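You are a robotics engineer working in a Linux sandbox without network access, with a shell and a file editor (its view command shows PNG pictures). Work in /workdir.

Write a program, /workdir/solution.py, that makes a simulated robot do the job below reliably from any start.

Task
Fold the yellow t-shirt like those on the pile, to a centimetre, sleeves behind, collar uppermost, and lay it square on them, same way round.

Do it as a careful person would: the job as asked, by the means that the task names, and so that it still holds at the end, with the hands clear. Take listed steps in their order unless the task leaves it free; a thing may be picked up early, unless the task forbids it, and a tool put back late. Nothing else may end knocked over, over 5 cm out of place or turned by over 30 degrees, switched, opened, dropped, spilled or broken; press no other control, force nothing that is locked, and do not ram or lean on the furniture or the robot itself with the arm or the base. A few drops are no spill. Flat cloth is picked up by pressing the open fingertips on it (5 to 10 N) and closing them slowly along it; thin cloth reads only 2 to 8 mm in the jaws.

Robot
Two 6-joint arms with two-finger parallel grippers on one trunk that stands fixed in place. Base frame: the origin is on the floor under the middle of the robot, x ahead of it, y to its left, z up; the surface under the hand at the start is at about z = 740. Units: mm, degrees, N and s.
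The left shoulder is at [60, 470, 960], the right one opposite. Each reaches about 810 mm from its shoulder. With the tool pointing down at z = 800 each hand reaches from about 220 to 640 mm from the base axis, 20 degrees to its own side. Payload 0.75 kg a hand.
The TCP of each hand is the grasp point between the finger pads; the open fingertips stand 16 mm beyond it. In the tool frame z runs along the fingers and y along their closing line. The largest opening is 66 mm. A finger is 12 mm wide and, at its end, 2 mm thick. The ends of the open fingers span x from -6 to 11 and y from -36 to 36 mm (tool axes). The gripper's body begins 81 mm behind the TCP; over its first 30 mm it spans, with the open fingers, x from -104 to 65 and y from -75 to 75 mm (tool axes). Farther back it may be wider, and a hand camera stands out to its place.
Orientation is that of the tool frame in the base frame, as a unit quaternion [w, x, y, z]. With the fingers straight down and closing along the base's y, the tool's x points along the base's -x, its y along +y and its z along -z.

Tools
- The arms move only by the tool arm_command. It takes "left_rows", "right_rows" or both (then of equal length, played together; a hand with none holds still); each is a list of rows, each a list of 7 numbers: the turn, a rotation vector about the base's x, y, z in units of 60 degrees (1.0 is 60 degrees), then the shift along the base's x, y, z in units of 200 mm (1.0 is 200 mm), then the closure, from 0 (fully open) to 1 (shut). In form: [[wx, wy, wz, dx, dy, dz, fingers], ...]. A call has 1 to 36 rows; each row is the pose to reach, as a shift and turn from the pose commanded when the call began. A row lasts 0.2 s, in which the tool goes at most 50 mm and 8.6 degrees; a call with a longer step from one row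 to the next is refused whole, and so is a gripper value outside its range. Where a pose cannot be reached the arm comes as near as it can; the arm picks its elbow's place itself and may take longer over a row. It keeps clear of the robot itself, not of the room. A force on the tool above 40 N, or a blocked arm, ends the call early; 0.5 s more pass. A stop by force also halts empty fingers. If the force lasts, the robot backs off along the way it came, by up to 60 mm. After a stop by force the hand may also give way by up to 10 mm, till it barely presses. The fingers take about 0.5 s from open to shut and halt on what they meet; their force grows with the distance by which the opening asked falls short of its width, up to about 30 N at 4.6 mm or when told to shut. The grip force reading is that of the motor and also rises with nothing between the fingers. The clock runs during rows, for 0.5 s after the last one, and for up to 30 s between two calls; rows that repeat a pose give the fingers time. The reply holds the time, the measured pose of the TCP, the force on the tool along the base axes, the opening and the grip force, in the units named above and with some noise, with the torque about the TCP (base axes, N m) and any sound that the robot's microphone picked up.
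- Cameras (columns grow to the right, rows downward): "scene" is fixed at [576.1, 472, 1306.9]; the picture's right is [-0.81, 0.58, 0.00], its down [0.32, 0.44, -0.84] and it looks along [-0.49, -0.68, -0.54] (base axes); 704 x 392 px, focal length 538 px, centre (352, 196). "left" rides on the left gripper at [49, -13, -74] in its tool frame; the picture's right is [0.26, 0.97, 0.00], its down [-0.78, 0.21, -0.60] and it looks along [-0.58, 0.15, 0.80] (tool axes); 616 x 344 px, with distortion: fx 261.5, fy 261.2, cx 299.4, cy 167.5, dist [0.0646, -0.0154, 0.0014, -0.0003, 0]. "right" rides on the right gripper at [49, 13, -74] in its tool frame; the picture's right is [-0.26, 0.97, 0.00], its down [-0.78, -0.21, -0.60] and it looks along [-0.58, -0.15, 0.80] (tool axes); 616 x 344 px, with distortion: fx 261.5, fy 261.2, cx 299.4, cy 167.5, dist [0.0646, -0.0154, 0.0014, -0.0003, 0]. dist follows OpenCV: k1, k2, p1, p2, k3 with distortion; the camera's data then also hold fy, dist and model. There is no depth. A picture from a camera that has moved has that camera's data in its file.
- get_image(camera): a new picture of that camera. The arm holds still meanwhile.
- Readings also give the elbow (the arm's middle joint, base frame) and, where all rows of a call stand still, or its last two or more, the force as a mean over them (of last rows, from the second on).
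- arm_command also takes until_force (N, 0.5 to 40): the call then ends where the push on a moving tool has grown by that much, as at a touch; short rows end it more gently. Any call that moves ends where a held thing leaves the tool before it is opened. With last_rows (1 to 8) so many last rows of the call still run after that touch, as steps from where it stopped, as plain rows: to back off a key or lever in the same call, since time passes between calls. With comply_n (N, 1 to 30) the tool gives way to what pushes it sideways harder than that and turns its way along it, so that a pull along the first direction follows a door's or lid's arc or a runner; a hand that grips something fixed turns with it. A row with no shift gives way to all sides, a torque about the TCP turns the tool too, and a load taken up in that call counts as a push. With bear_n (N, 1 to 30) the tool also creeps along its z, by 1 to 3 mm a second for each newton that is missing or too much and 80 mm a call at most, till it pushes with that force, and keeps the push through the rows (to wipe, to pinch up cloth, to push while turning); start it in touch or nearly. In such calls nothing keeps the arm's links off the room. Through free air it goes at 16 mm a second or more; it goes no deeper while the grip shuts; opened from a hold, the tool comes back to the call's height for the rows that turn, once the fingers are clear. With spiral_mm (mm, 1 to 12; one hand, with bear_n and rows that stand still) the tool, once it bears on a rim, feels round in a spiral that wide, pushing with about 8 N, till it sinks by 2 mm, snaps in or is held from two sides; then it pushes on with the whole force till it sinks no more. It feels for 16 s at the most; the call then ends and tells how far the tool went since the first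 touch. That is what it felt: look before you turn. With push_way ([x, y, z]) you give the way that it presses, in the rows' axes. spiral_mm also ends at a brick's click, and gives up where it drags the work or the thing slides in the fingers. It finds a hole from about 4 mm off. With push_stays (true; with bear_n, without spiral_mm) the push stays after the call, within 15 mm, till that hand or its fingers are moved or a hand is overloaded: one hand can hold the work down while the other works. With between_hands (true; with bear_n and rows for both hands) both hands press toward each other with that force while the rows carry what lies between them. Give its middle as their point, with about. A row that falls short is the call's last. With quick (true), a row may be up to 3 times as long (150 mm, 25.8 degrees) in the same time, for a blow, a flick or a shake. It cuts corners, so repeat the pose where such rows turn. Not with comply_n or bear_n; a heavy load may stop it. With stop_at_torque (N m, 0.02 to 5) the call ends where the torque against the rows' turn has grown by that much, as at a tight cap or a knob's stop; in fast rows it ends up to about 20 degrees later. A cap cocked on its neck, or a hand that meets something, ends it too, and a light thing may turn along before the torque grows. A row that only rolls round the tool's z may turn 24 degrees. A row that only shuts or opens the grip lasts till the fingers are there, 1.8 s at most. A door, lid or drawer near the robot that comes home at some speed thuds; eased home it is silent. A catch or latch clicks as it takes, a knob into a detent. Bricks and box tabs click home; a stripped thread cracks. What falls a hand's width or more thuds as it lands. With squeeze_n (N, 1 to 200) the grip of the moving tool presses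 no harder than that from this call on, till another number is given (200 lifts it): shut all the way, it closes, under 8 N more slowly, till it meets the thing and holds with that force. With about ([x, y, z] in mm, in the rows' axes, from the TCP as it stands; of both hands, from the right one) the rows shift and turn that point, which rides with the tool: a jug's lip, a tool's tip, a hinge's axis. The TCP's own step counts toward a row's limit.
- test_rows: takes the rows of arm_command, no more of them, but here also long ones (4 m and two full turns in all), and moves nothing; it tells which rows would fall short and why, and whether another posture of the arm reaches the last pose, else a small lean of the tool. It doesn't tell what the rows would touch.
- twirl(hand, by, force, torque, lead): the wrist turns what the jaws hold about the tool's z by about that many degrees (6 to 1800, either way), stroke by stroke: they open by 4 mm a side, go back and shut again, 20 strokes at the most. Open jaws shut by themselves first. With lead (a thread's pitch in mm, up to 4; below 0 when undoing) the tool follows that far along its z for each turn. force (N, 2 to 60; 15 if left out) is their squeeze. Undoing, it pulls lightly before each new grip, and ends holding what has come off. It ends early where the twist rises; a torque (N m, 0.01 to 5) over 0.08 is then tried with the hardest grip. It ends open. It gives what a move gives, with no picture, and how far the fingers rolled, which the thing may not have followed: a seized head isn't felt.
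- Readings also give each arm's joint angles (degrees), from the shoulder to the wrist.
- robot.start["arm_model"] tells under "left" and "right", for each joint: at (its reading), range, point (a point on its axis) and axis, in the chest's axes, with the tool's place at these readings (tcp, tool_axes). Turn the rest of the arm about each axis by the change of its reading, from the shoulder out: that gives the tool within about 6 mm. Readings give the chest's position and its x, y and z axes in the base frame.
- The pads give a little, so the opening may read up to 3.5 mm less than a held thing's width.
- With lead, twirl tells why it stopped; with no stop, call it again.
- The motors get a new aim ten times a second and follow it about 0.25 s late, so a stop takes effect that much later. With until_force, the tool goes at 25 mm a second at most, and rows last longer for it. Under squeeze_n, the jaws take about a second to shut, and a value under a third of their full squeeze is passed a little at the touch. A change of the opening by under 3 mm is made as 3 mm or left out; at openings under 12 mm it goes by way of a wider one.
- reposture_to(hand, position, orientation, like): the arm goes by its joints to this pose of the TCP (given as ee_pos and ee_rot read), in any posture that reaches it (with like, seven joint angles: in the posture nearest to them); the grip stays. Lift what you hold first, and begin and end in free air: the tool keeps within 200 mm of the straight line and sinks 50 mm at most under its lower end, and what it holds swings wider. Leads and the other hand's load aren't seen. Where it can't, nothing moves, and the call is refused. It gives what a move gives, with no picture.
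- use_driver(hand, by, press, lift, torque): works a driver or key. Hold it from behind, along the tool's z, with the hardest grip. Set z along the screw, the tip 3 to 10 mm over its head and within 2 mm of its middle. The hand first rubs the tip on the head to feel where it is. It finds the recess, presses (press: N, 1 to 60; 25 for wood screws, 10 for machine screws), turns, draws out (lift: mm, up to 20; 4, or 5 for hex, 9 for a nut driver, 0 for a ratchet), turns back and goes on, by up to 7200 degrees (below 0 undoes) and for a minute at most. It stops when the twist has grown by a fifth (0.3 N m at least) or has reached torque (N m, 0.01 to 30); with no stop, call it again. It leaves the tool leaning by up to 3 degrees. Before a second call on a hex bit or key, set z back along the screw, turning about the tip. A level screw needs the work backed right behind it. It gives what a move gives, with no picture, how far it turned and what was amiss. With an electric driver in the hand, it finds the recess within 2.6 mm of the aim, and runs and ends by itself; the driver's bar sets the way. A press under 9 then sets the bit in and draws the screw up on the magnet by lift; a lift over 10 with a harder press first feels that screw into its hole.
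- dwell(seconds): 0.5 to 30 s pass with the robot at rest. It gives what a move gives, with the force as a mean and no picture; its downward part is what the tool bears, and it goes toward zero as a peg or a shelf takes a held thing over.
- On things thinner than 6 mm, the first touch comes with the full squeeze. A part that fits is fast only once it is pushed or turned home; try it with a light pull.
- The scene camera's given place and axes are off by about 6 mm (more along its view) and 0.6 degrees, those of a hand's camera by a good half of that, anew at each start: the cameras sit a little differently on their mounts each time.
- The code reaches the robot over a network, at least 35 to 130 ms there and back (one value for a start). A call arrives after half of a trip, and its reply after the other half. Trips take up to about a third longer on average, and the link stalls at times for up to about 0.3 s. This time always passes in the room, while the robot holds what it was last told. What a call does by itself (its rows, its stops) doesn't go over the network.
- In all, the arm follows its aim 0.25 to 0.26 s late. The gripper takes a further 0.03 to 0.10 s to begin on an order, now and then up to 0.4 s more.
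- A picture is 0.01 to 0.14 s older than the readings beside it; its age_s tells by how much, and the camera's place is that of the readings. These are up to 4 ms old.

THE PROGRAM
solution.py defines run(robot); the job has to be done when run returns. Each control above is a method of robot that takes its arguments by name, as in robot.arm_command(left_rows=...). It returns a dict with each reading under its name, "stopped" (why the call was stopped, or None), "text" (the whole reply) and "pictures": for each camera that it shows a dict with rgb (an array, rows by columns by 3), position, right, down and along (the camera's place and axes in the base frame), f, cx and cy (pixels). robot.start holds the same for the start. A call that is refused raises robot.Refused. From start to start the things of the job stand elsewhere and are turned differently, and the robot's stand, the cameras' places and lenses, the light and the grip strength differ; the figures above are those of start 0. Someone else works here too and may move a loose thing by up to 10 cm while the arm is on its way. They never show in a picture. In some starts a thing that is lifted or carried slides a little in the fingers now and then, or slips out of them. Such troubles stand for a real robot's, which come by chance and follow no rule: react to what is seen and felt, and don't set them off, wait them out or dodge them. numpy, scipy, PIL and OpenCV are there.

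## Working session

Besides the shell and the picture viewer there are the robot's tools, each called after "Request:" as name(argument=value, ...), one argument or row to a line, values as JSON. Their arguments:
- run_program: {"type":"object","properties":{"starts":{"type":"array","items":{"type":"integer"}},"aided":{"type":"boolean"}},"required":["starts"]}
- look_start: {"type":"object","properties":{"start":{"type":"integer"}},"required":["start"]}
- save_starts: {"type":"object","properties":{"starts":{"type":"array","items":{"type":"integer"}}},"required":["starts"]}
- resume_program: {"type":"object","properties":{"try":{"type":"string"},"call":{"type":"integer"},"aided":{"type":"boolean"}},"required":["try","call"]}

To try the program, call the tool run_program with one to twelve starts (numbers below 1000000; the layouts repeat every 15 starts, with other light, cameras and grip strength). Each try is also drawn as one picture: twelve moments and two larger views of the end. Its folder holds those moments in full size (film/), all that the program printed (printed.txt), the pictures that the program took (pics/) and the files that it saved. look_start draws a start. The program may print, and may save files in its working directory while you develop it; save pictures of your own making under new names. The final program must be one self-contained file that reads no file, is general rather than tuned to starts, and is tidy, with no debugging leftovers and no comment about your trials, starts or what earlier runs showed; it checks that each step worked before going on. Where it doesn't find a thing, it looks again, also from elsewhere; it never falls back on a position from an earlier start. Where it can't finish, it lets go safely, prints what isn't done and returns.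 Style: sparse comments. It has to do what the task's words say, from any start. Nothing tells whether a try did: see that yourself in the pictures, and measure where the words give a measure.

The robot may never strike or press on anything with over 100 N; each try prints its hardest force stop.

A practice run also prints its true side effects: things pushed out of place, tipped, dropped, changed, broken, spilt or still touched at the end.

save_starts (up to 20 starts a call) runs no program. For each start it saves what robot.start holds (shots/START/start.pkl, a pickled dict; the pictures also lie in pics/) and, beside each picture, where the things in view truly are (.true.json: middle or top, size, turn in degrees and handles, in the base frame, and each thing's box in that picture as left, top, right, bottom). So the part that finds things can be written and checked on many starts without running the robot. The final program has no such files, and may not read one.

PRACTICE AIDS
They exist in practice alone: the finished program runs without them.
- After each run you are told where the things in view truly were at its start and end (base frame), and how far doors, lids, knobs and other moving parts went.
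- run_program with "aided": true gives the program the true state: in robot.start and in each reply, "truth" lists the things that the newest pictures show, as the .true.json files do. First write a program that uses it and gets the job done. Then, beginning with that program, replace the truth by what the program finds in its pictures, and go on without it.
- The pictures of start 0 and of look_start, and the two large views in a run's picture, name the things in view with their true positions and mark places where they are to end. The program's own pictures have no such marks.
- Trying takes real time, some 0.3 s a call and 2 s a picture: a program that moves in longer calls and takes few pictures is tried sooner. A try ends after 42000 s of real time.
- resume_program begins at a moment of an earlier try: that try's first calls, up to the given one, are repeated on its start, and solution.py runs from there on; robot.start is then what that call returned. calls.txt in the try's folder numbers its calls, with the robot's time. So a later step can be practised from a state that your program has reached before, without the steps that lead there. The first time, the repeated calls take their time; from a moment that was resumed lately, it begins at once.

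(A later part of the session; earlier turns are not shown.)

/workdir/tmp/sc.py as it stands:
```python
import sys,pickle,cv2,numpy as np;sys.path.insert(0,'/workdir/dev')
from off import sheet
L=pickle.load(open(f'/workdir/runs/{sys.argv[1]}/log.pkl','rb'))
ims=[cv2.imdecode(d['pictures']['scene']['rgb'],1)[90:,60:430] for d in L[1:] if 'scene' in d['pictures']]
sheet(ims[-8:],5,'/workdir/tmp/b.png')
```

```bash
cd /workdir; cat src/see.py src/shape.py src/push.py src/dbg.py
```

```text
class Grid:
    """A map of a level plane, seen from above: rows run along x, columns along y."""

    def __init__(self, low, high, step):
        self.low, self.step = np.array(low, float), step
        self.xy = np.stack(np.meshgrid(*(np.arange(a, b, step) for a, b in zip(low, high)), indexing="ij"), -1)
        self.shape = self.xy.shape[:2]

    def points(self, height):
        return np.dstack([self.xy, np.full(self.shape, TABLE + height)])

    def place(self, cells):
        return self.low + self.step * np.asarray(cells, float)

    def cells(self, xy):
        return (np.asarray(xy, float) - self.low) / self.step

    def sample(self, image, xy, outside=0.0):
        cells = np.moveaxis(self.cells(xy), -1, 0)
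        values = ndimage.map_coordinates(image, cells.reshape(2, -1), output=float, order=1, cval=outside)
        return values.reshape(cells.shape[1:])

    def draw(self, polygon):
        image = np.zeros(self.shape, np.uint8)
        cv2.fillPoly(image, [np.round(16 * self.cells(polygon)[:, ::-1]).astype(np.int32)], 1, shift=4)
        return image > 0


class View:
    """One picture. Its camera's pose is the given one, corrected by basis @ errors."""

    ERRORS = {"left": slice(0, 12), "right": slice(12, 24), "scene": slice(24, 30)}
    SPREAD = np.array(([2.5] * 6 + [0.3] * 3 + [2.0] * 3) * 2 + [0.5] * 3 + [5.0] * 3)

    def __init__(self, camera, picture, arm=None, hand_pose=None):
        self.camera, self.rgb = camera, picture["rgb"]
        self.focal = np.array([picture["f"], picture.get("fy", picture["f"])])
        self.centre = np.array([picture["cx"], picture["cy"]])
        self.dist = np.array(picture.get("dist", np.zeros(5)), float)
        self.given = np.stack([picture[k] for k in ("right", "down", "along")], 1), np.array(picture["position"])
        block = np.eye(6)
        if arm:
            axes, points, _ = arm.chain(*hand_pose)
            joints = np.vstack([axes.T, np.radians(np.cross(axes, self.given[1] - points)).T])
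            block = np.hstack([joints, np.kron(np.eye(2), hand_pose[1])])
        self.basis = np.zeros((6, len(self.SPREAD)))
        self.basis[:, self.ERRORS[camera]] = block
        self.R, self.eye = self.given

    def colours(self):
        return Colours(self)

    def correct(self, errors):
        change = self.basis @ errors
        self.R, self.eye = turn(change[:3]) @ self.given[0], self.given[1] + change[3:]
        return self

    def project(self, points):
        local = ((points - self.eye) @ self.R).astype(np.float32)
        x, y = np.moveaxis(local[..., :2] / np.maximum(local[..., 2:], 1e-3), -1, 0)
        r2 = np.minimum(x * x + y * y, 3)
        k1, k2, p1, p2, k3 = self.dist
        scale = 1 + r2 * (k1 + r2 * (k2 + r2 * k3))
        u = x * scale + 2 * p1 * x * y + p2 * (r2 + 2 * x * x)
        v = y * scale + 2 * p2 * x * y + p1 * (r2 + 2 * y * y)
        return np.where(r2[..., None] < 3, np.stack([u, v], -1) * self.focal + self.centre, -99).astype(np.float32)

    def warp(self, image, points):
        return cv2.remap(image, self.project(points), None, cv2.INTER_LINEAR)

    def steepness(self, points):
        return unit(self.eye - points)[..., 2]

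    def grain(self, grid):
        """The bare table's grain laid out on grid, and where it is seen."""
        rgb = cv2.GaussianBlur(self.rgb.astype(np.float32), (0, 0), 0.7) + 3
        warmth, light = np.log(rgb[..., 0] / rgb[..., 2]), rgb.mean(-1)
        bright = light > 0.55 * np.percentile(light, 85)
        usual = np.median(warmth[bright & (np.abs(warmth) < 0.5)])
        bare = cv2.erode(np.float32(bright & (warmth > usual - 0.15) & (warmth < usual + 0.45)), np.ones((7, 7)))
        points = grid.points(0)
        signal, bare = np.moveaxis(self.warp(np.dstack([warmth - 0.5 * np.log(light), bare]), points), -1, 0)
        seen = np.float32((bare > 0.99) & (self.steepness(points) > 0.43))
        fine, coarse = (blur(signal * seen, s) / (blur(seen, s) + 1e-6) for s in (0.8, 4))
        return np.clip(fine - coarse, -0.08, 0.08) * seen, seen


def blur(image, sigma):
    return cv2.GaussianBlur(np.asarray(image, np.float32), (0, 0), sigma)


def match_grain(first, second, reach, least, half=20):
    """Cells of the first map and the cells of the second that show the same patch of table."""
    (a, seen_a), (b, seen_b) = first, second
    cover = np.minimum(*(cv2.blur(seen, (2 * half, 2 * half)) for seen in (seen_a, seen_b)))
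    b = np.pad(b, reach)
    found = []
    for i, j in half * (1 + np.argwhere(cover[half:-half:half, half:-half:half] > 0.75)):
        score = cv2.matchTemplate(b[i - half:i + half + 2 * reach, j - half:j + half + 2 * reach],
                                  a[i - half:i + half, j - half:j + half], cv2.TM_CCORR_NORMED)
        p, q = np.unravel_index(score.argmax(), score.shape)
        if score[p, q] > least and 0 < min(p, q) and max(p, q) < 2 * reach:
            nudge = [(s[0] - s[2]) / (2 * (s[0] + s[2]) - 4 * s[1] - 1e-9)
                     for s in (score[p - 1:p + 2, q], score[p, q - 1:q + 2])]
            found.append([[i, j], [i + p - reach + nudge[0], j + q - reach + nudge[1]]])
    return np.reshape(found, (-1, 2, 2)) - 0.5


def calibrate(views, errors):
    """Joint and camera errors that make all views agree on the table's grain, and how many patches agree."""
    grid = Grid((180, -640), (820, 640), 2.0)
    basis = np.array([v.basis for v in views])
    for reach, least in ((24, 0.5), (14, 0.55), (6, 0.6), (3, 0.65)):
        maps = [v.correct(errors).grain(grid) for v in views]
        index, rays = [], []
        for pair in itertools.combinations(range(len(views)), 2):
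            for cells in match_grain(maps[pair[0]], maps[pair[1]], reach, least):
                index.append(pair)
                rays.append([(at(grid.place(c), 0) - views[k].eye) @ views[k].R for k, c in zip(pair, cells)])
        if len(index) < 20:
            return errors, 0
        index, rays = np.array(index), np.array(rays)
        for step in range(20):
            for v in views:
                v.correct(errors)
            eyes = np.array([v.eye for v in views])[index]
            sight = np.einsum("nkij,nkj->nki", np.array([v.R for v in views])[index], rays)
            sight *= (TABLE - eyes[..., 2:]) / sight[..., 2:]
            # The grain runs along y, so a match tells less in that direction.
            weights = np.array([1.0, 0.5])
            gap = np.diff((eyes + sight)[..., :2], axis=1)[:, 0] * weights
            moves = np.concatenate([np.radians(np.cross(np.eye(3), sight[:, :, None])),
                                    np.broadcast_to(np.eye(3), (*index.shape, 3, 3))], 2)
            moves = (moves - moves[..., 2:] * (sight / sight[..., 2:])[:, :, None])[..., :2] * weights
            slope = np.diff(np.einsum("nkmi,nkmp->nkip", moves, basis[index]), axis=1)[:, 0]
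            trust = 0.3 / (1 + (gap ** 2).sum(1) / max(1.0, reach * 0.8 ** step) ** 2)
            normal = np.einsum("n,nip,niq->pq", trust, slope, slope, optimize=True) + np.diag(View.SPREAD ** -2)
            pull = np.einsum("n,nip,ni->p", trust, slope, gap) + errors / View.SPREAD ** 2
            errors = errors - np.linalg.solve(normal, pull)
    for v in views:
        v.correct(errors)
    agreed = index[np.linalg.norm(gap, axis=1) < 2]
    return errors, min(sum(views[k].camera == hand for k in agreed.ravel()) for hand in HANDS)


class Colours:
    """What the pixels of a view show, judged against the bare table's colour."""

    def __init__(self, view):
        rgb = blur(view.rgb, 0.6) + 4
        light = rgb.mean(-1)
        bare = (light > 0.7 * np.percentile(light, 90)) & (np.ptp(np.log(rgb), axis=-1) < 0.45)
        rgb /= np.percentile(rgb[bare] if bare.any() else rgb.reshape(-1, 3), 60, axis=0)
        r, g, b = np.moveaxis(np.log(rgb), -1, 0)
        self.yellow, self.red, self.blue = np.maximum(r, g) - b, r - g, b - np.maximum(r, g)
        self.tinted = np.maximum(abs(r - b), abs(2 * g - r - b))
        soft = blur(rgb, 1.0)
        robot = (soft.max(-1) < 0.45) & (np.ptp(soft, axis=-1) < 0.09)
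        robot = cv2.morphologyEx(np.uint8(robot), cv2.MORPH_OPEN, np.ones((5, 5)))
        self.clear = cv2.erode(np.float32(1 - robot), np.ones((9, 9)), borderValue=0)


MAP = Grid((130, -640), (830, 640), 2.0)


def carve(views, height, colour):
    """The least that any view shows of a colour at that height over each cell; nan where none sees the cell."""
    points = MAP.points(height)
    least = np.full(MAP.shape, np.nan, np.float32)
    for view in views:
        layers = np.dstack([getattr(view.colours, colour), view.colours.clear])
        value, clear = np.moveaxis(view.warp(layers, points), -1, 0)
        least = np.fmin(least, np.where((clear > 0.99) & (view.steepness(points) > 0.5), value, np.nan))
    return least


def depth_map(mask):
    """How far each cell lies inside the mask; below zero outside."""
    inner, outer = (ndimage.distance_transform_edt(m) - 0.5 for m in (mask, ~mask))
    return np.float32(MAP.step * np.where(mask, inner, -outer))


class Frame:
    """Axes on the table: the first along angle, the second to its left."""

    def __init__(self, origin, angle):
        self.origin, self.angle = np.array(origin, float), angle
        self.axes = np.array([heading(angle), heading(angle + 90)])

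    def __call__(self, local):
        return self.origin + np.asarray(local, float) @ self.axes

    def local(self, xy):
        return (np.asarray(xy, float) - self.origin) @ self.axes.T


class Shape:
    """The largest patch of a colour."""

    def __init__(self, views, height, colour, level):
        signal = carve(views, height, colour)
        self.views, self.seen = views, ~np.isnan(signal)
        nearest = ndimage.distance_transform_edt(~self.seen, return_distances=False, return_indices=True)
        labels, count = ndimage.label(ndimage.binary_opening(signal[tuple(nearest)] > level, iterations=2))
        sizes = np.bincount(labels[self.seen], minlength=count + 1)[1:]
        if not count or sizes.max() * MAP.step ** 2 < 3000:
            raise Trouble(f"no {colour} shirt is in sight")
        self.mask = ndimage.binary_fill_holes(labels == 1 + sizes.argmax())
        self.middle, self.field = MAP.xy[self.mask & self.seen].mean(0), depth_map(self.mask)
        rim = max(cv2.findContours(np.uint8(self.mask), cv2.RETR_EXTERNAL, cv2.CHAIN_APPROX_NONE)[0], key=len)
        self.rim = MAP.place(rim[:, 0, ::-1])
        self.in_view = np.mean(self.seen[rim[:, 0, 1], rim[:, 0, 0]])

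    def depth(self, xy):
        """How far inside the outline the points lie."""
        return MAP.sample(self.field, xy, -99)

    def edge(self, frame, across, way):
        """How far the outline reaches along a direction of the frame, on lines at the given offsets across it."""
        steps, way = np.arange(-450, 450, 0.5), np.array(way, float)
        lines = np.multiply.outer(across, np.abs(way[::-1]))[..., None, :] + steps[:, None] * way
        inside = self.depth(frame(lines)) > 0
        if not inside.any(-1).all():
            raise Trouble("the shirt doesn't lie where it should")
        return steps[-1 - np.argmax(inside[..., ::-1], -1)]

    def fit(self, points, frame):
        """The frame near the given one that puts points on the outline, and their mean distance from it."""
        points = points[MAP.sample(np.float32(self.seen), frame(points)) > 0.5]
        if len(points) < 12:
            return frame, np.inf

        def gaps(p):
            return self.depth(Frame(p[:2], p[2])(points))
        best = optimize.least_squares(gaps, [*frame.origin, frame.angle], loss="soft_l1", f_scale=3,
                                      x_scale=[1, 1, 0.3])
        return Frame(best.x[:2], wrap(best.x[2])), np.abs(best.fun).mean()

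    def print_area(self):
        """How much of the red print on the chest shows."""
        return np.sum((carve(self.views, 10, "red") > 0.75) & self.mask) * MAP.step ** 2


def trace(corners, step=8.0):
    """Points along a polyline and along its mirror image."""
    corners = np.array(corners, float)
    half = np.vstack([np.linspace(a, b, max(2, int(np.linalg.norm(b - a) / step)))
                      for a, b in zip(corners, corners[1:])])
    return np.vstack([half, half * [1, -1]])


# Outlines of this kind of shirt: flat from the collar on, its body from the hem, and folded about its middle.
LENGTH = 385.0
COLLAR = trace([(12, 0), (10, 25), (0, 47), (13, 69)], 4)
FLAT = np.vstack([trace([(12, 0), (10, 25), (0, 47), (40, 115)]), trace([(190, 143), (370, 144)]),
                  trace([(384, 120), (384, 0)])])
BODY = np.vstack([trace([(-130, 144), (-15, 144)]), trace([(0, 130), (0, 0)])])
FOLDED = trace([(90, 0), (92, 30), (94, 47), (79, 73), (62, 86), (10, 85), (-70, 80), (-89, 69), (-95, 0)])


def find_shirt(views, height=4.0):
    return Shape(views, height, "yellow", 0.6)


def find_pile(views):
    return Shape(views, 45, "blue", 0.15)


def cuffs(shirt):
    """For each hand a pinch (spot, heading, gap) on the end of cloth that sticks out on its side."""
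    rim = shirt.rim
    spans = np.abs(rim[:, None, 1] - rim[:, 1])
    if spans.max() < 300:
        spans = np.linalg.norm(rim[:, None] - rim, axis=-1)
    ends = sorted(rim[list(np.unravel_index(spans.argmax(), spans.shape))], key=lambda end: -end[1])
    found = {}
    for hand, end in zip(HANDS, ends):
        out = SIDE[hand] * unit(ends[0] - ends[1])
        near = rim[np.linalg.norm(rim - end, axis=1) < 50] - end
        ring = near[np.linalg.norm(near, axis=1) > 46]
        along = unit(ring[np.argmax(ring @ out)])
        # A blunt end is gathered along its edge, a narrow one is straddled.
        if along @ out > -0.46:
            found[hand] = end + 25 * along - 12 * unit(out - (out @ along) * along), bearing(along), 42
        else:
            across = heading(bearing(out) + 90)
            chord = near[near @ out > -16] @ across
            found[hand] = end - 17 * out + across * (chord.min() + chord.max()) / 2, bearing(across), 62
    return found


HALF = np.array([99.5, 90.0])
GYRATION = 63.0
PUSH_LEAN = 21.0
STAND_OFF = 28.0


def spin(deg):
    return np.exp(1j * np.radians(deg))


def pairs(z):
    return np.stack([np.real(z), np.imag(z)], -1)


@functools.cache
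def strokes():
    """Straight strokes of a fingertip against the pile, in the pile's axes, with the shift and turn they give."""
    side, offset, slant, length = np.array(list(itertools.product(
        range(0, 360, 90), range(-60, 61, 15), range(-30, 31, 10), (15, 25, 38, 55, 75, 100, 125))), float).T
    half = np.where(side % 180, HALF[1], HALF[0])
    touch, stroke = spin(side) * (1j * offset - half), spin(side + slant) * length
    shift, angle, stays = 0j, 0.0, True
    for _ in range(10):
        step = stroke / 10 / spin(side + angle)
        ahead = step.real / (1 + (offset / GYRATION) ** 2)
        twist = -offset * ahead / GYRATION ** 2
        offset = offset + step.imag + twist * half
        shift, angle = shift + ahead * spin(side + angle), angle + np.degrees(twist)
        stays &= (abs(offset) < 62) & (abs(angle) < 35)
    return [a[stays] for a in (touch, stroke, side + angle / 2, shift, angle)]


def push_tilt(arm, tip, facing):
    """The tilt along the pushed side that brings tip into reach; nan where none will do."""
    wrist = (tip - complex(*arm.shoulder[:2])) / spin(facing) - arm.length * np.sin(np.radians(PUSH_LEAN))
    lack = np.maximum(abs(wrist.imag) - np.sqrt(np.maximum(575 ** 2 - wrist.real ** 2, 0)), 0) / arm.length
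    possible = (lack < 0.5) & (abs(wrist.real) < 575) & (abs(wrist) > 200) & (abs(np.angle(wrist, deg=True)) < 150)
    return np.where(possible, np.degrees(np.arcsin(np.minimum(lack, 1))) * np.sign(wrist.imag), np.nan)


def plan_push(arms, pile, miss, clearance):
    """The first of a few strokes that bring miss(place, angle) down: hand, start, end, facing,
    and the pile's place and angle after it."""
    touch, stroke, facing, shift, angle = strokes()
    rim = np.array([a * HALF[0] + 1j * b * HALF[1] for a in (-1, -0.5, 0, 0.5, 1) for b in (-1, -0.5, 0, 0.5, 1)
                    if 1 in (abs(a), abs(b))])
    place, turned, cost, first = np.array([complex(*pile.origin)]), np.array([pile.angle]), np.zeros(1), None
    least, nearest = min(8, clearance(pairs(place + rim * spin(turned))).min() - 2), min(318, pile.origin[0] - 4)
    best = (miss(place, turned)[0] * 12, None)
    for _ in range(4):
        place, turned, cost = place[:, None], turned[:, None], cost[:, None]
        start, way, face = place + touch * spin(turned), stroke * spin(turned), turned + facing
        back = start - STAND_OFF * spin(face)
        tilts = np.array([np.maximum(*(abs(push_tilt(arms[h], p, face)) for p in (back, start + way))) for h in HANDS])
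        tilts = np.where(np.isnan(tilts), 1e4, tilts)
        cost = cost + 60 + 0.2 * abs(stroke) + 0.6 * abs(angle) + tilts.min(0)
        cost[(clearance(pairs(back)) < 20) | (clearance(pairs(start + way)) < 20) | (back.real < 275)] = 1e4
        before = place, turned
        place, turned = place + shift * spin(turned), turned + angle
        cost[place.real < nearest] = 1e4
        score = cost + 1.5 * miss(place, turned)
        i, j = np.unravel_index(np.argsort(score, None)[:6000], score.shape)
        free = cost[i, j] < 1e4
        for u in (0.5, 1):
            middle = (before[0][i, 0] + u * shift[j] * spin(before[1][i, 0]))[:, None]
            free &= clearance(pairs(middle + rim * spin(before[1][i, 0] + u * angle[j])[:, None])).min(1) > least
        i, j = i[free], j[free]
        if not len(i):
            break
        if first is None:
            first = np.array([(HANDS[tilts[:, 0, k].argmin()], start[0, k], start[0, k] + way[0, k], face[0, k],
                               place[0, k], turned[0, k]) for k in j], object)
        else:
            first = first[i]
        place, turned, cost = place[i, j], turned[i, j], cost[i, j]
        total = cost + 12 * miss(place, turned)
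        if total.min() < best[0]:
            best = total.min(), first[total.argmin()]
        cells = np.round([place.real / 16, place.imag / 16, turned / 6])
        keep = np.sort(np.unique(cells, axis=1, return_index=True)[1])[:120]
        place, turned, cost, first = place[keep], turned[keep], cost[keep], first[keep]
    return best[1]


def push(rig, hand, start, end, facing):
    """Strokes the lowest shirt of the pile with the shut fingers."""
    arm, normal = rig.arms[hand], heading(facing)
    tilt = max((float(push_tilt(arm, p, facing)) for p in (start - STAND_OFF * spin(facing), end)), key=abs)
    R = turn(np.append(normal, 0) * tilt) @ tool(facing, PUSH_LEAN)
    start, end, height = pairs(start), pairs(end) + 2 * normal, V["pz"] + 0.1 * abs(tilt)
    back = start - STAND_OFF * normal
    travel(rig, {hand: (at(back - 12 * normal, 140), R, 1)})
    rig.take_up_error([hand])
    rig.follow({hand: [(at(back, 26),)]})
    rig.take_up_error([hand])
    rig.trim[hand][2] = np.clip(26 + TABLE - rig.tip(hand)[2], -30, 30)
    rig.follow({hand: [(at(xy, height),) for xy in (back, back, start - 4 * normal, end, end)]}, 16)
    rig.follow({hand: [(at(end - 24 * normal, 16),), (at(end - 36 * normal, 140),)]})
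    rig.forget_error()


import time, pickle, os

def note(*a):
    with open("notes.txt", "a") as f: print(*a, file=f)

class Spy:
    """Development wrapper: logs every call."""
    def __init__(s, robot):
        s.r = robot; s.start = robot.start; s.Refused = robot.Refused
        s.log = [dict(robot.start, tag="start")]; s.n = 0; s.rig = None; s.t0 = time.time()
    def __getattr__(s, name):
        def call(**kw):
            t = time.time(); rep = getattr(s.r, name)(**kw); s.n += 1
            d = dict(rep, tag=name, args=kw, n=s.n)
            d["pictures"] = {k: dict(p, rgb=cv2.imencode(".jpg", p["rgb"], [1, 96])[1]) for k, p in rep["pictures"].items()}
            s.log.append(d)
            if name == "arm_command":
                hs = [h for h in HANDS if h + "_rows" in kw]; line = ""
                for h in hs:
                    R = Rotation.from_quat(np.roll(rep[h + "_ee_rot"], -1)).as_matrix()
                    tip = np.array(rep[h + "_ee_pos"]) + TIP * R[:, 2]
                    line += " | %s %s F%s o%.1f" % (h[0], np.round(tip).astype(int), np.round(rep[h + "_contact_force"]).astype(int), rep[h + "_opening"])
                note("[%d] t=%.1f r=%.0f rows=%d%s" % (s.n, rep["t"], time.time() - t, len(kw[hs[0] + "_rows"]), line))
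                if rep["stopped"]: note("   STOPPED " + rep["stopped"])
                for l in rep["text"].split("\n"):
                    if l and not (l.startswith(("left_", "right_", "chest", "t:")) or "joints allow" in l or "stops so far" in l or l == rep["stopped"]): note("   !! " + l)
            return rep
        return call
    def show(s):
        for d in s.log[::-1][:4]:
            for t in d.get("truth") or []:
                if "yellow" in t["name"]:
                    return note("   truth " + str({k: (np.array(v).astype(int).tolist() if k != "lies_open" else v) for k, v in t.items() if k in ("own_corners", "neck", "top_z", "lies_open", "corners")}))
    def pile(s):
        T = sorted([t for t in s.log[-1].get("truth") or [] if "folded" in t["name"]], key=lambda t: -t["centre"][2])
        if T: note("   pile", [(*map(int, t["centre"][:2]), int(wrap(t["yaw"] + 90))) for t in T])
    def stack(s):
        T = [t for d in s.log[-4:] for t in d.get("truth") or []]
        P = sorted([t for t in T if "folded" in t["name"]], key=lambda t: -t["centre"][2]); Y = [t for t in T if "yellow" in t["name"]]
        if P and Y:
            F = Frame(P[0]["centre"][:2], P[0]["yaw"] + 90); y = Y[-1]
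            f = lambda k: F.local(np.array(y[k])[..., :2]).round().astype(int).tolist()
            note("TRUE slab z", int(P[0]["centre"][2]), "corners", f("corners"), "own", f("own_corners"), "neck", f("neck"), "top", int(y["top_z"]))
    def save(s):
        pickle.dump(s.log, open("log.pkl", "wb")); pickle.dump(s.rig.errors, open("cal.pkl", "wb"))

def which():
    return int(re.search(r"start(\d+)", os.getcwd()).group(1))

def spy_on(robot):
    global SPY
    SPY = Spy(robot)
    V.update(VARIANTS.get(which(), {})); note(VARIANTS.get(which(), {}))
    return SPY

def film(rig, paths):
    for i in range(len(paths["left"]) - 1):
        rig.follow({h: p[i:i + 1] for h, p in paths.items()}, 28); rig.view("scene")
    return {h: p[-1:] for h, p in paths.items()}

def resume(job):
    run, steps = V["resume"]; rig = job.rig
    rig.adopt(pickle.load(open(f"/workdir/runs/{run}/cal.pkl", "rb")))
    job.free = np.float32(np.minimum(MAP.xy[..., 0] - 195, 200))
    job.frame = job.place = Frame(*V["frame"]); job.home = job.pile = Frame(*V["pile"])
    def do():
        job.look_at_pile(job.pile); job.home = job.pile
        job.look_at_shirt(height=6)
        for s in steps.split():
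            if s == "look": job.look_at_packet()
            elif s in ("fold_corners", "fold_sleeves", "fold_hem", "fold_half", "stack"): job.retry(getattr(job, s))
            else: getattr(job, s)()
    job.do = do; job.return_pile = lambda: None
```

```bash
cd /workdir; cat tmp/v.sh; sh tmp/v.sh 027_start88
```

```text
cd /workdir; python tmp/sc.py $1 && python tmp/show.py 2 0.7 packet0,STACK $1; grep -E '^(packet|STACK|TRUE|resync|   STOP|   !!|   pile)' runs/$1/notes.txt | cut -c1-170 | tail -${2:-6}; python - <<'EOP'
import cv2,numpy as np
a=cv2.imread('/workdir/tmp/a.png');b=cv2.imread('/workdir/tmp/b.png')
a=cv2.resize(a,(740,int(a.shape[0]*740/a.shape[1])))[:302];b[302:302+a.shape[0],-740:]=a;cv2.imwrite('/workdir/tmp/b.png',b)
EOP
   pile [(320, -225, 4), (323, -220, 6), (323, -225, 3)]
packet [525.  -3.] L 188 W 194 [91.  92.5 90. ] [100.   92.   92.5] [98.  99.5 96.5 95.5 99. ] [98.5 97.  98.  95.  94. ]
packet [ 320. -229.] L 176 W 200 [88.5 86.5 88. ] [89.  81.  85.5] [ 91.   97.5 100.  106.5 109.5] [ 97.   98.  101.5  99.  100. ]
STACK [3. 4.] 176 200 [ 316. -232.] 2.7
   pile [(300, -227, 6), (323, -220, 6), (323, -225, 3)]
TRUE slab z 791 corners [[117, -86], [101, 102], [-61, 85], [-68, -93]] own [[79, 25], [67, -55], [49, 19], [19, 70]] neck [116, 3] top 841
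```

View /workdir/tmp/b.png

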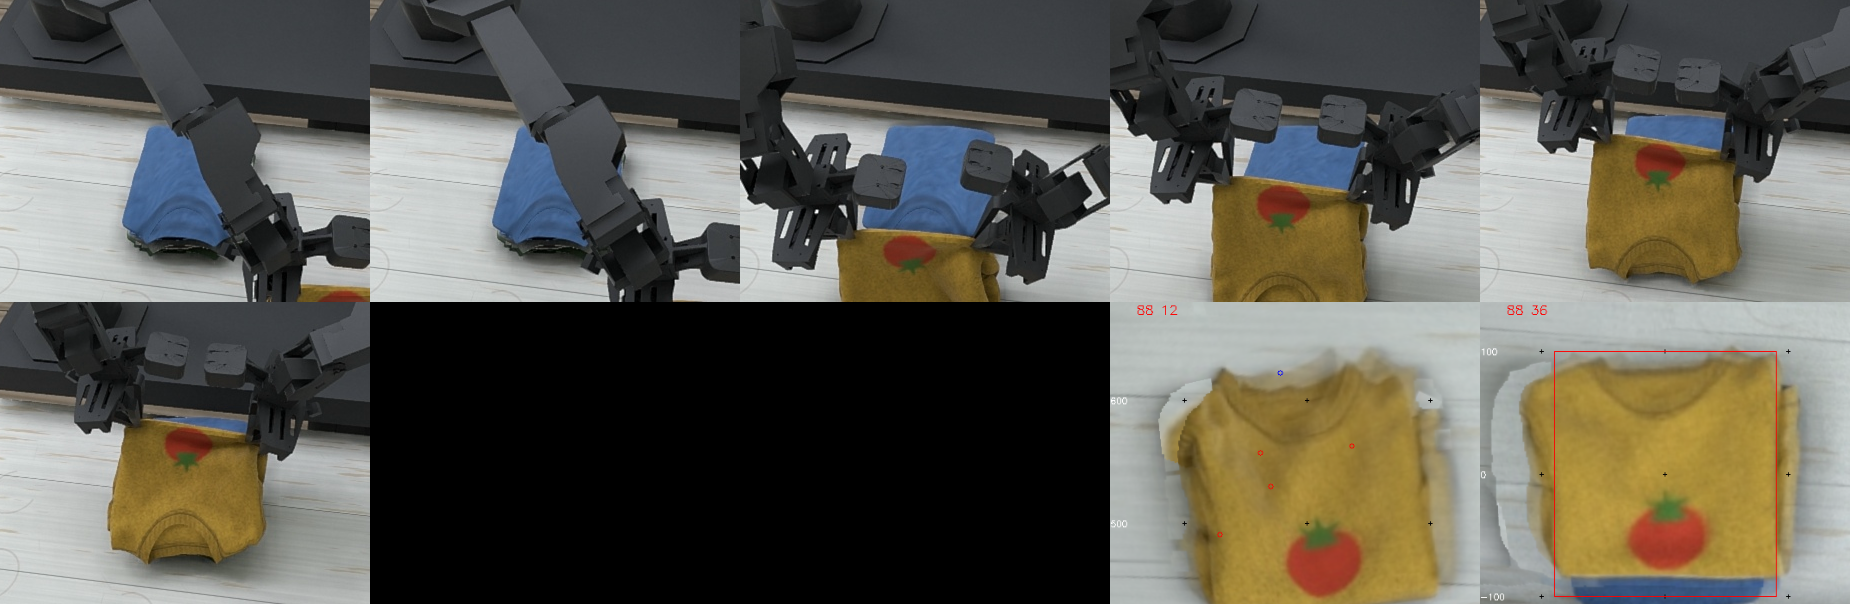

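View /workdir/runs/027_start88/film.png

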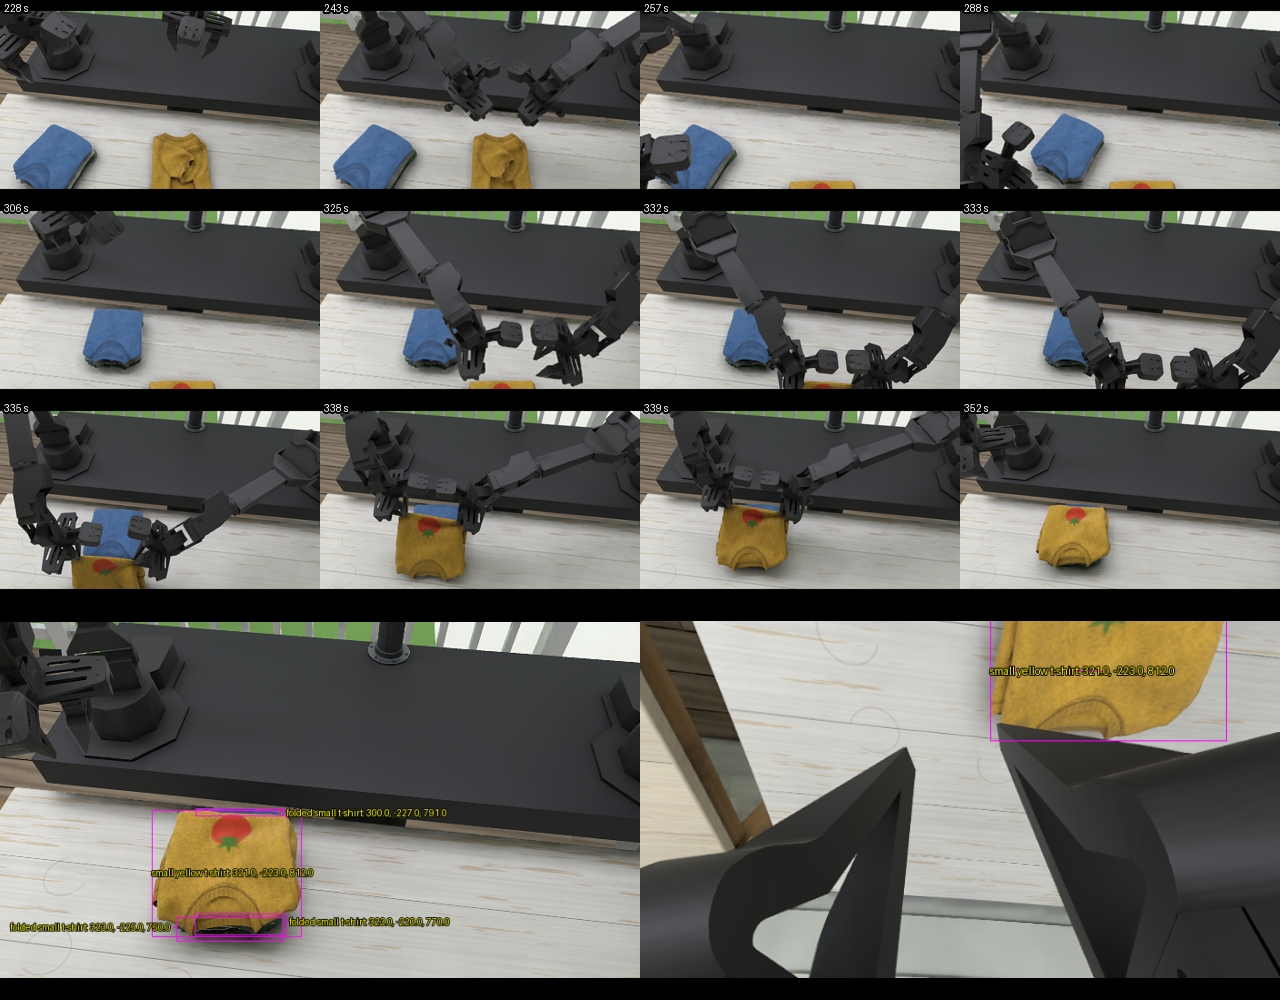

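```bash
cd /workdir; ls runs/027_start88/pics | tr '\n' ' '; cat tmp/sc.py; python - <<'EOP'
import cv2,glob,numpy as np
fs=sorted(glob.glob('runs/027_start88/pics/*scene.png'))
print(fs)
ims=[cv2.resize(cv2.imread(f)[150:392,130:450],None,fx=2,fy=2,interpolation=cv2.INTER_CUBIC) for f in fs[-4:]]
hs=sorted(glob.glob('runs/027_start88/pics/*left.png')+glob.glob('runs/027_start88/pics/*right.png'))[-3:]
h=[cv2.resize(cv2.imread(f)[0:344,90:545],(640,484)) for f in hs[:2]]
cv2.imwrite('tmp/c.png',np.vstack([np.hstack(ims[:3]),np.hstack([ims[3]]+h)]))
EOP
```

```text
201_right.json 201_right.png 203_left.json 203_left.png 204_right.json 204_right.png 206_left.json 206_left.png 207_right.json 207_right.png 209_left.json 209_left.png 210_right.json 210_right.png 212_left.json 212_left.png 213_right.json 213_right.png 220_scene.json 220_scene.png 222_scene.json 222_scene.png 224_scene.json 224_scene.png 226_scene.json 226_scene.png 228_scene.json 228_scene.png 230_scene.json 230_scene.png 234_left.json 234_left.png 235_right.json 235_right.png 237_right.json 237_right.png import sys,pickle,cv2,numpy as np;sys.path.insert(0,'/workdir/dev')
from off import sheet
L=pickle.load(open(f'/workdir/runs/{sys.argv[1]}/log.pkl','rb'))
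ims=[cv2.imdecode(d['pictures']['scene']['rgb'],1)[90:,60:430] for d in L[1:] if 'scene' in d['pictures']]
sheet(ims[-8:],5,'/workdir/tmp/b.png')
['runs/027_start88/pics/220_scene.png', 'runs/027_start88/pics/222_scene.png', 'runs/027_start88/pics/224_scene.png', 'runs/027_start88/pics/226_scene.png', 'runs/027_start88/pics/228_scene.png', 'runs/027_start88/pics/230_scene.png']
```

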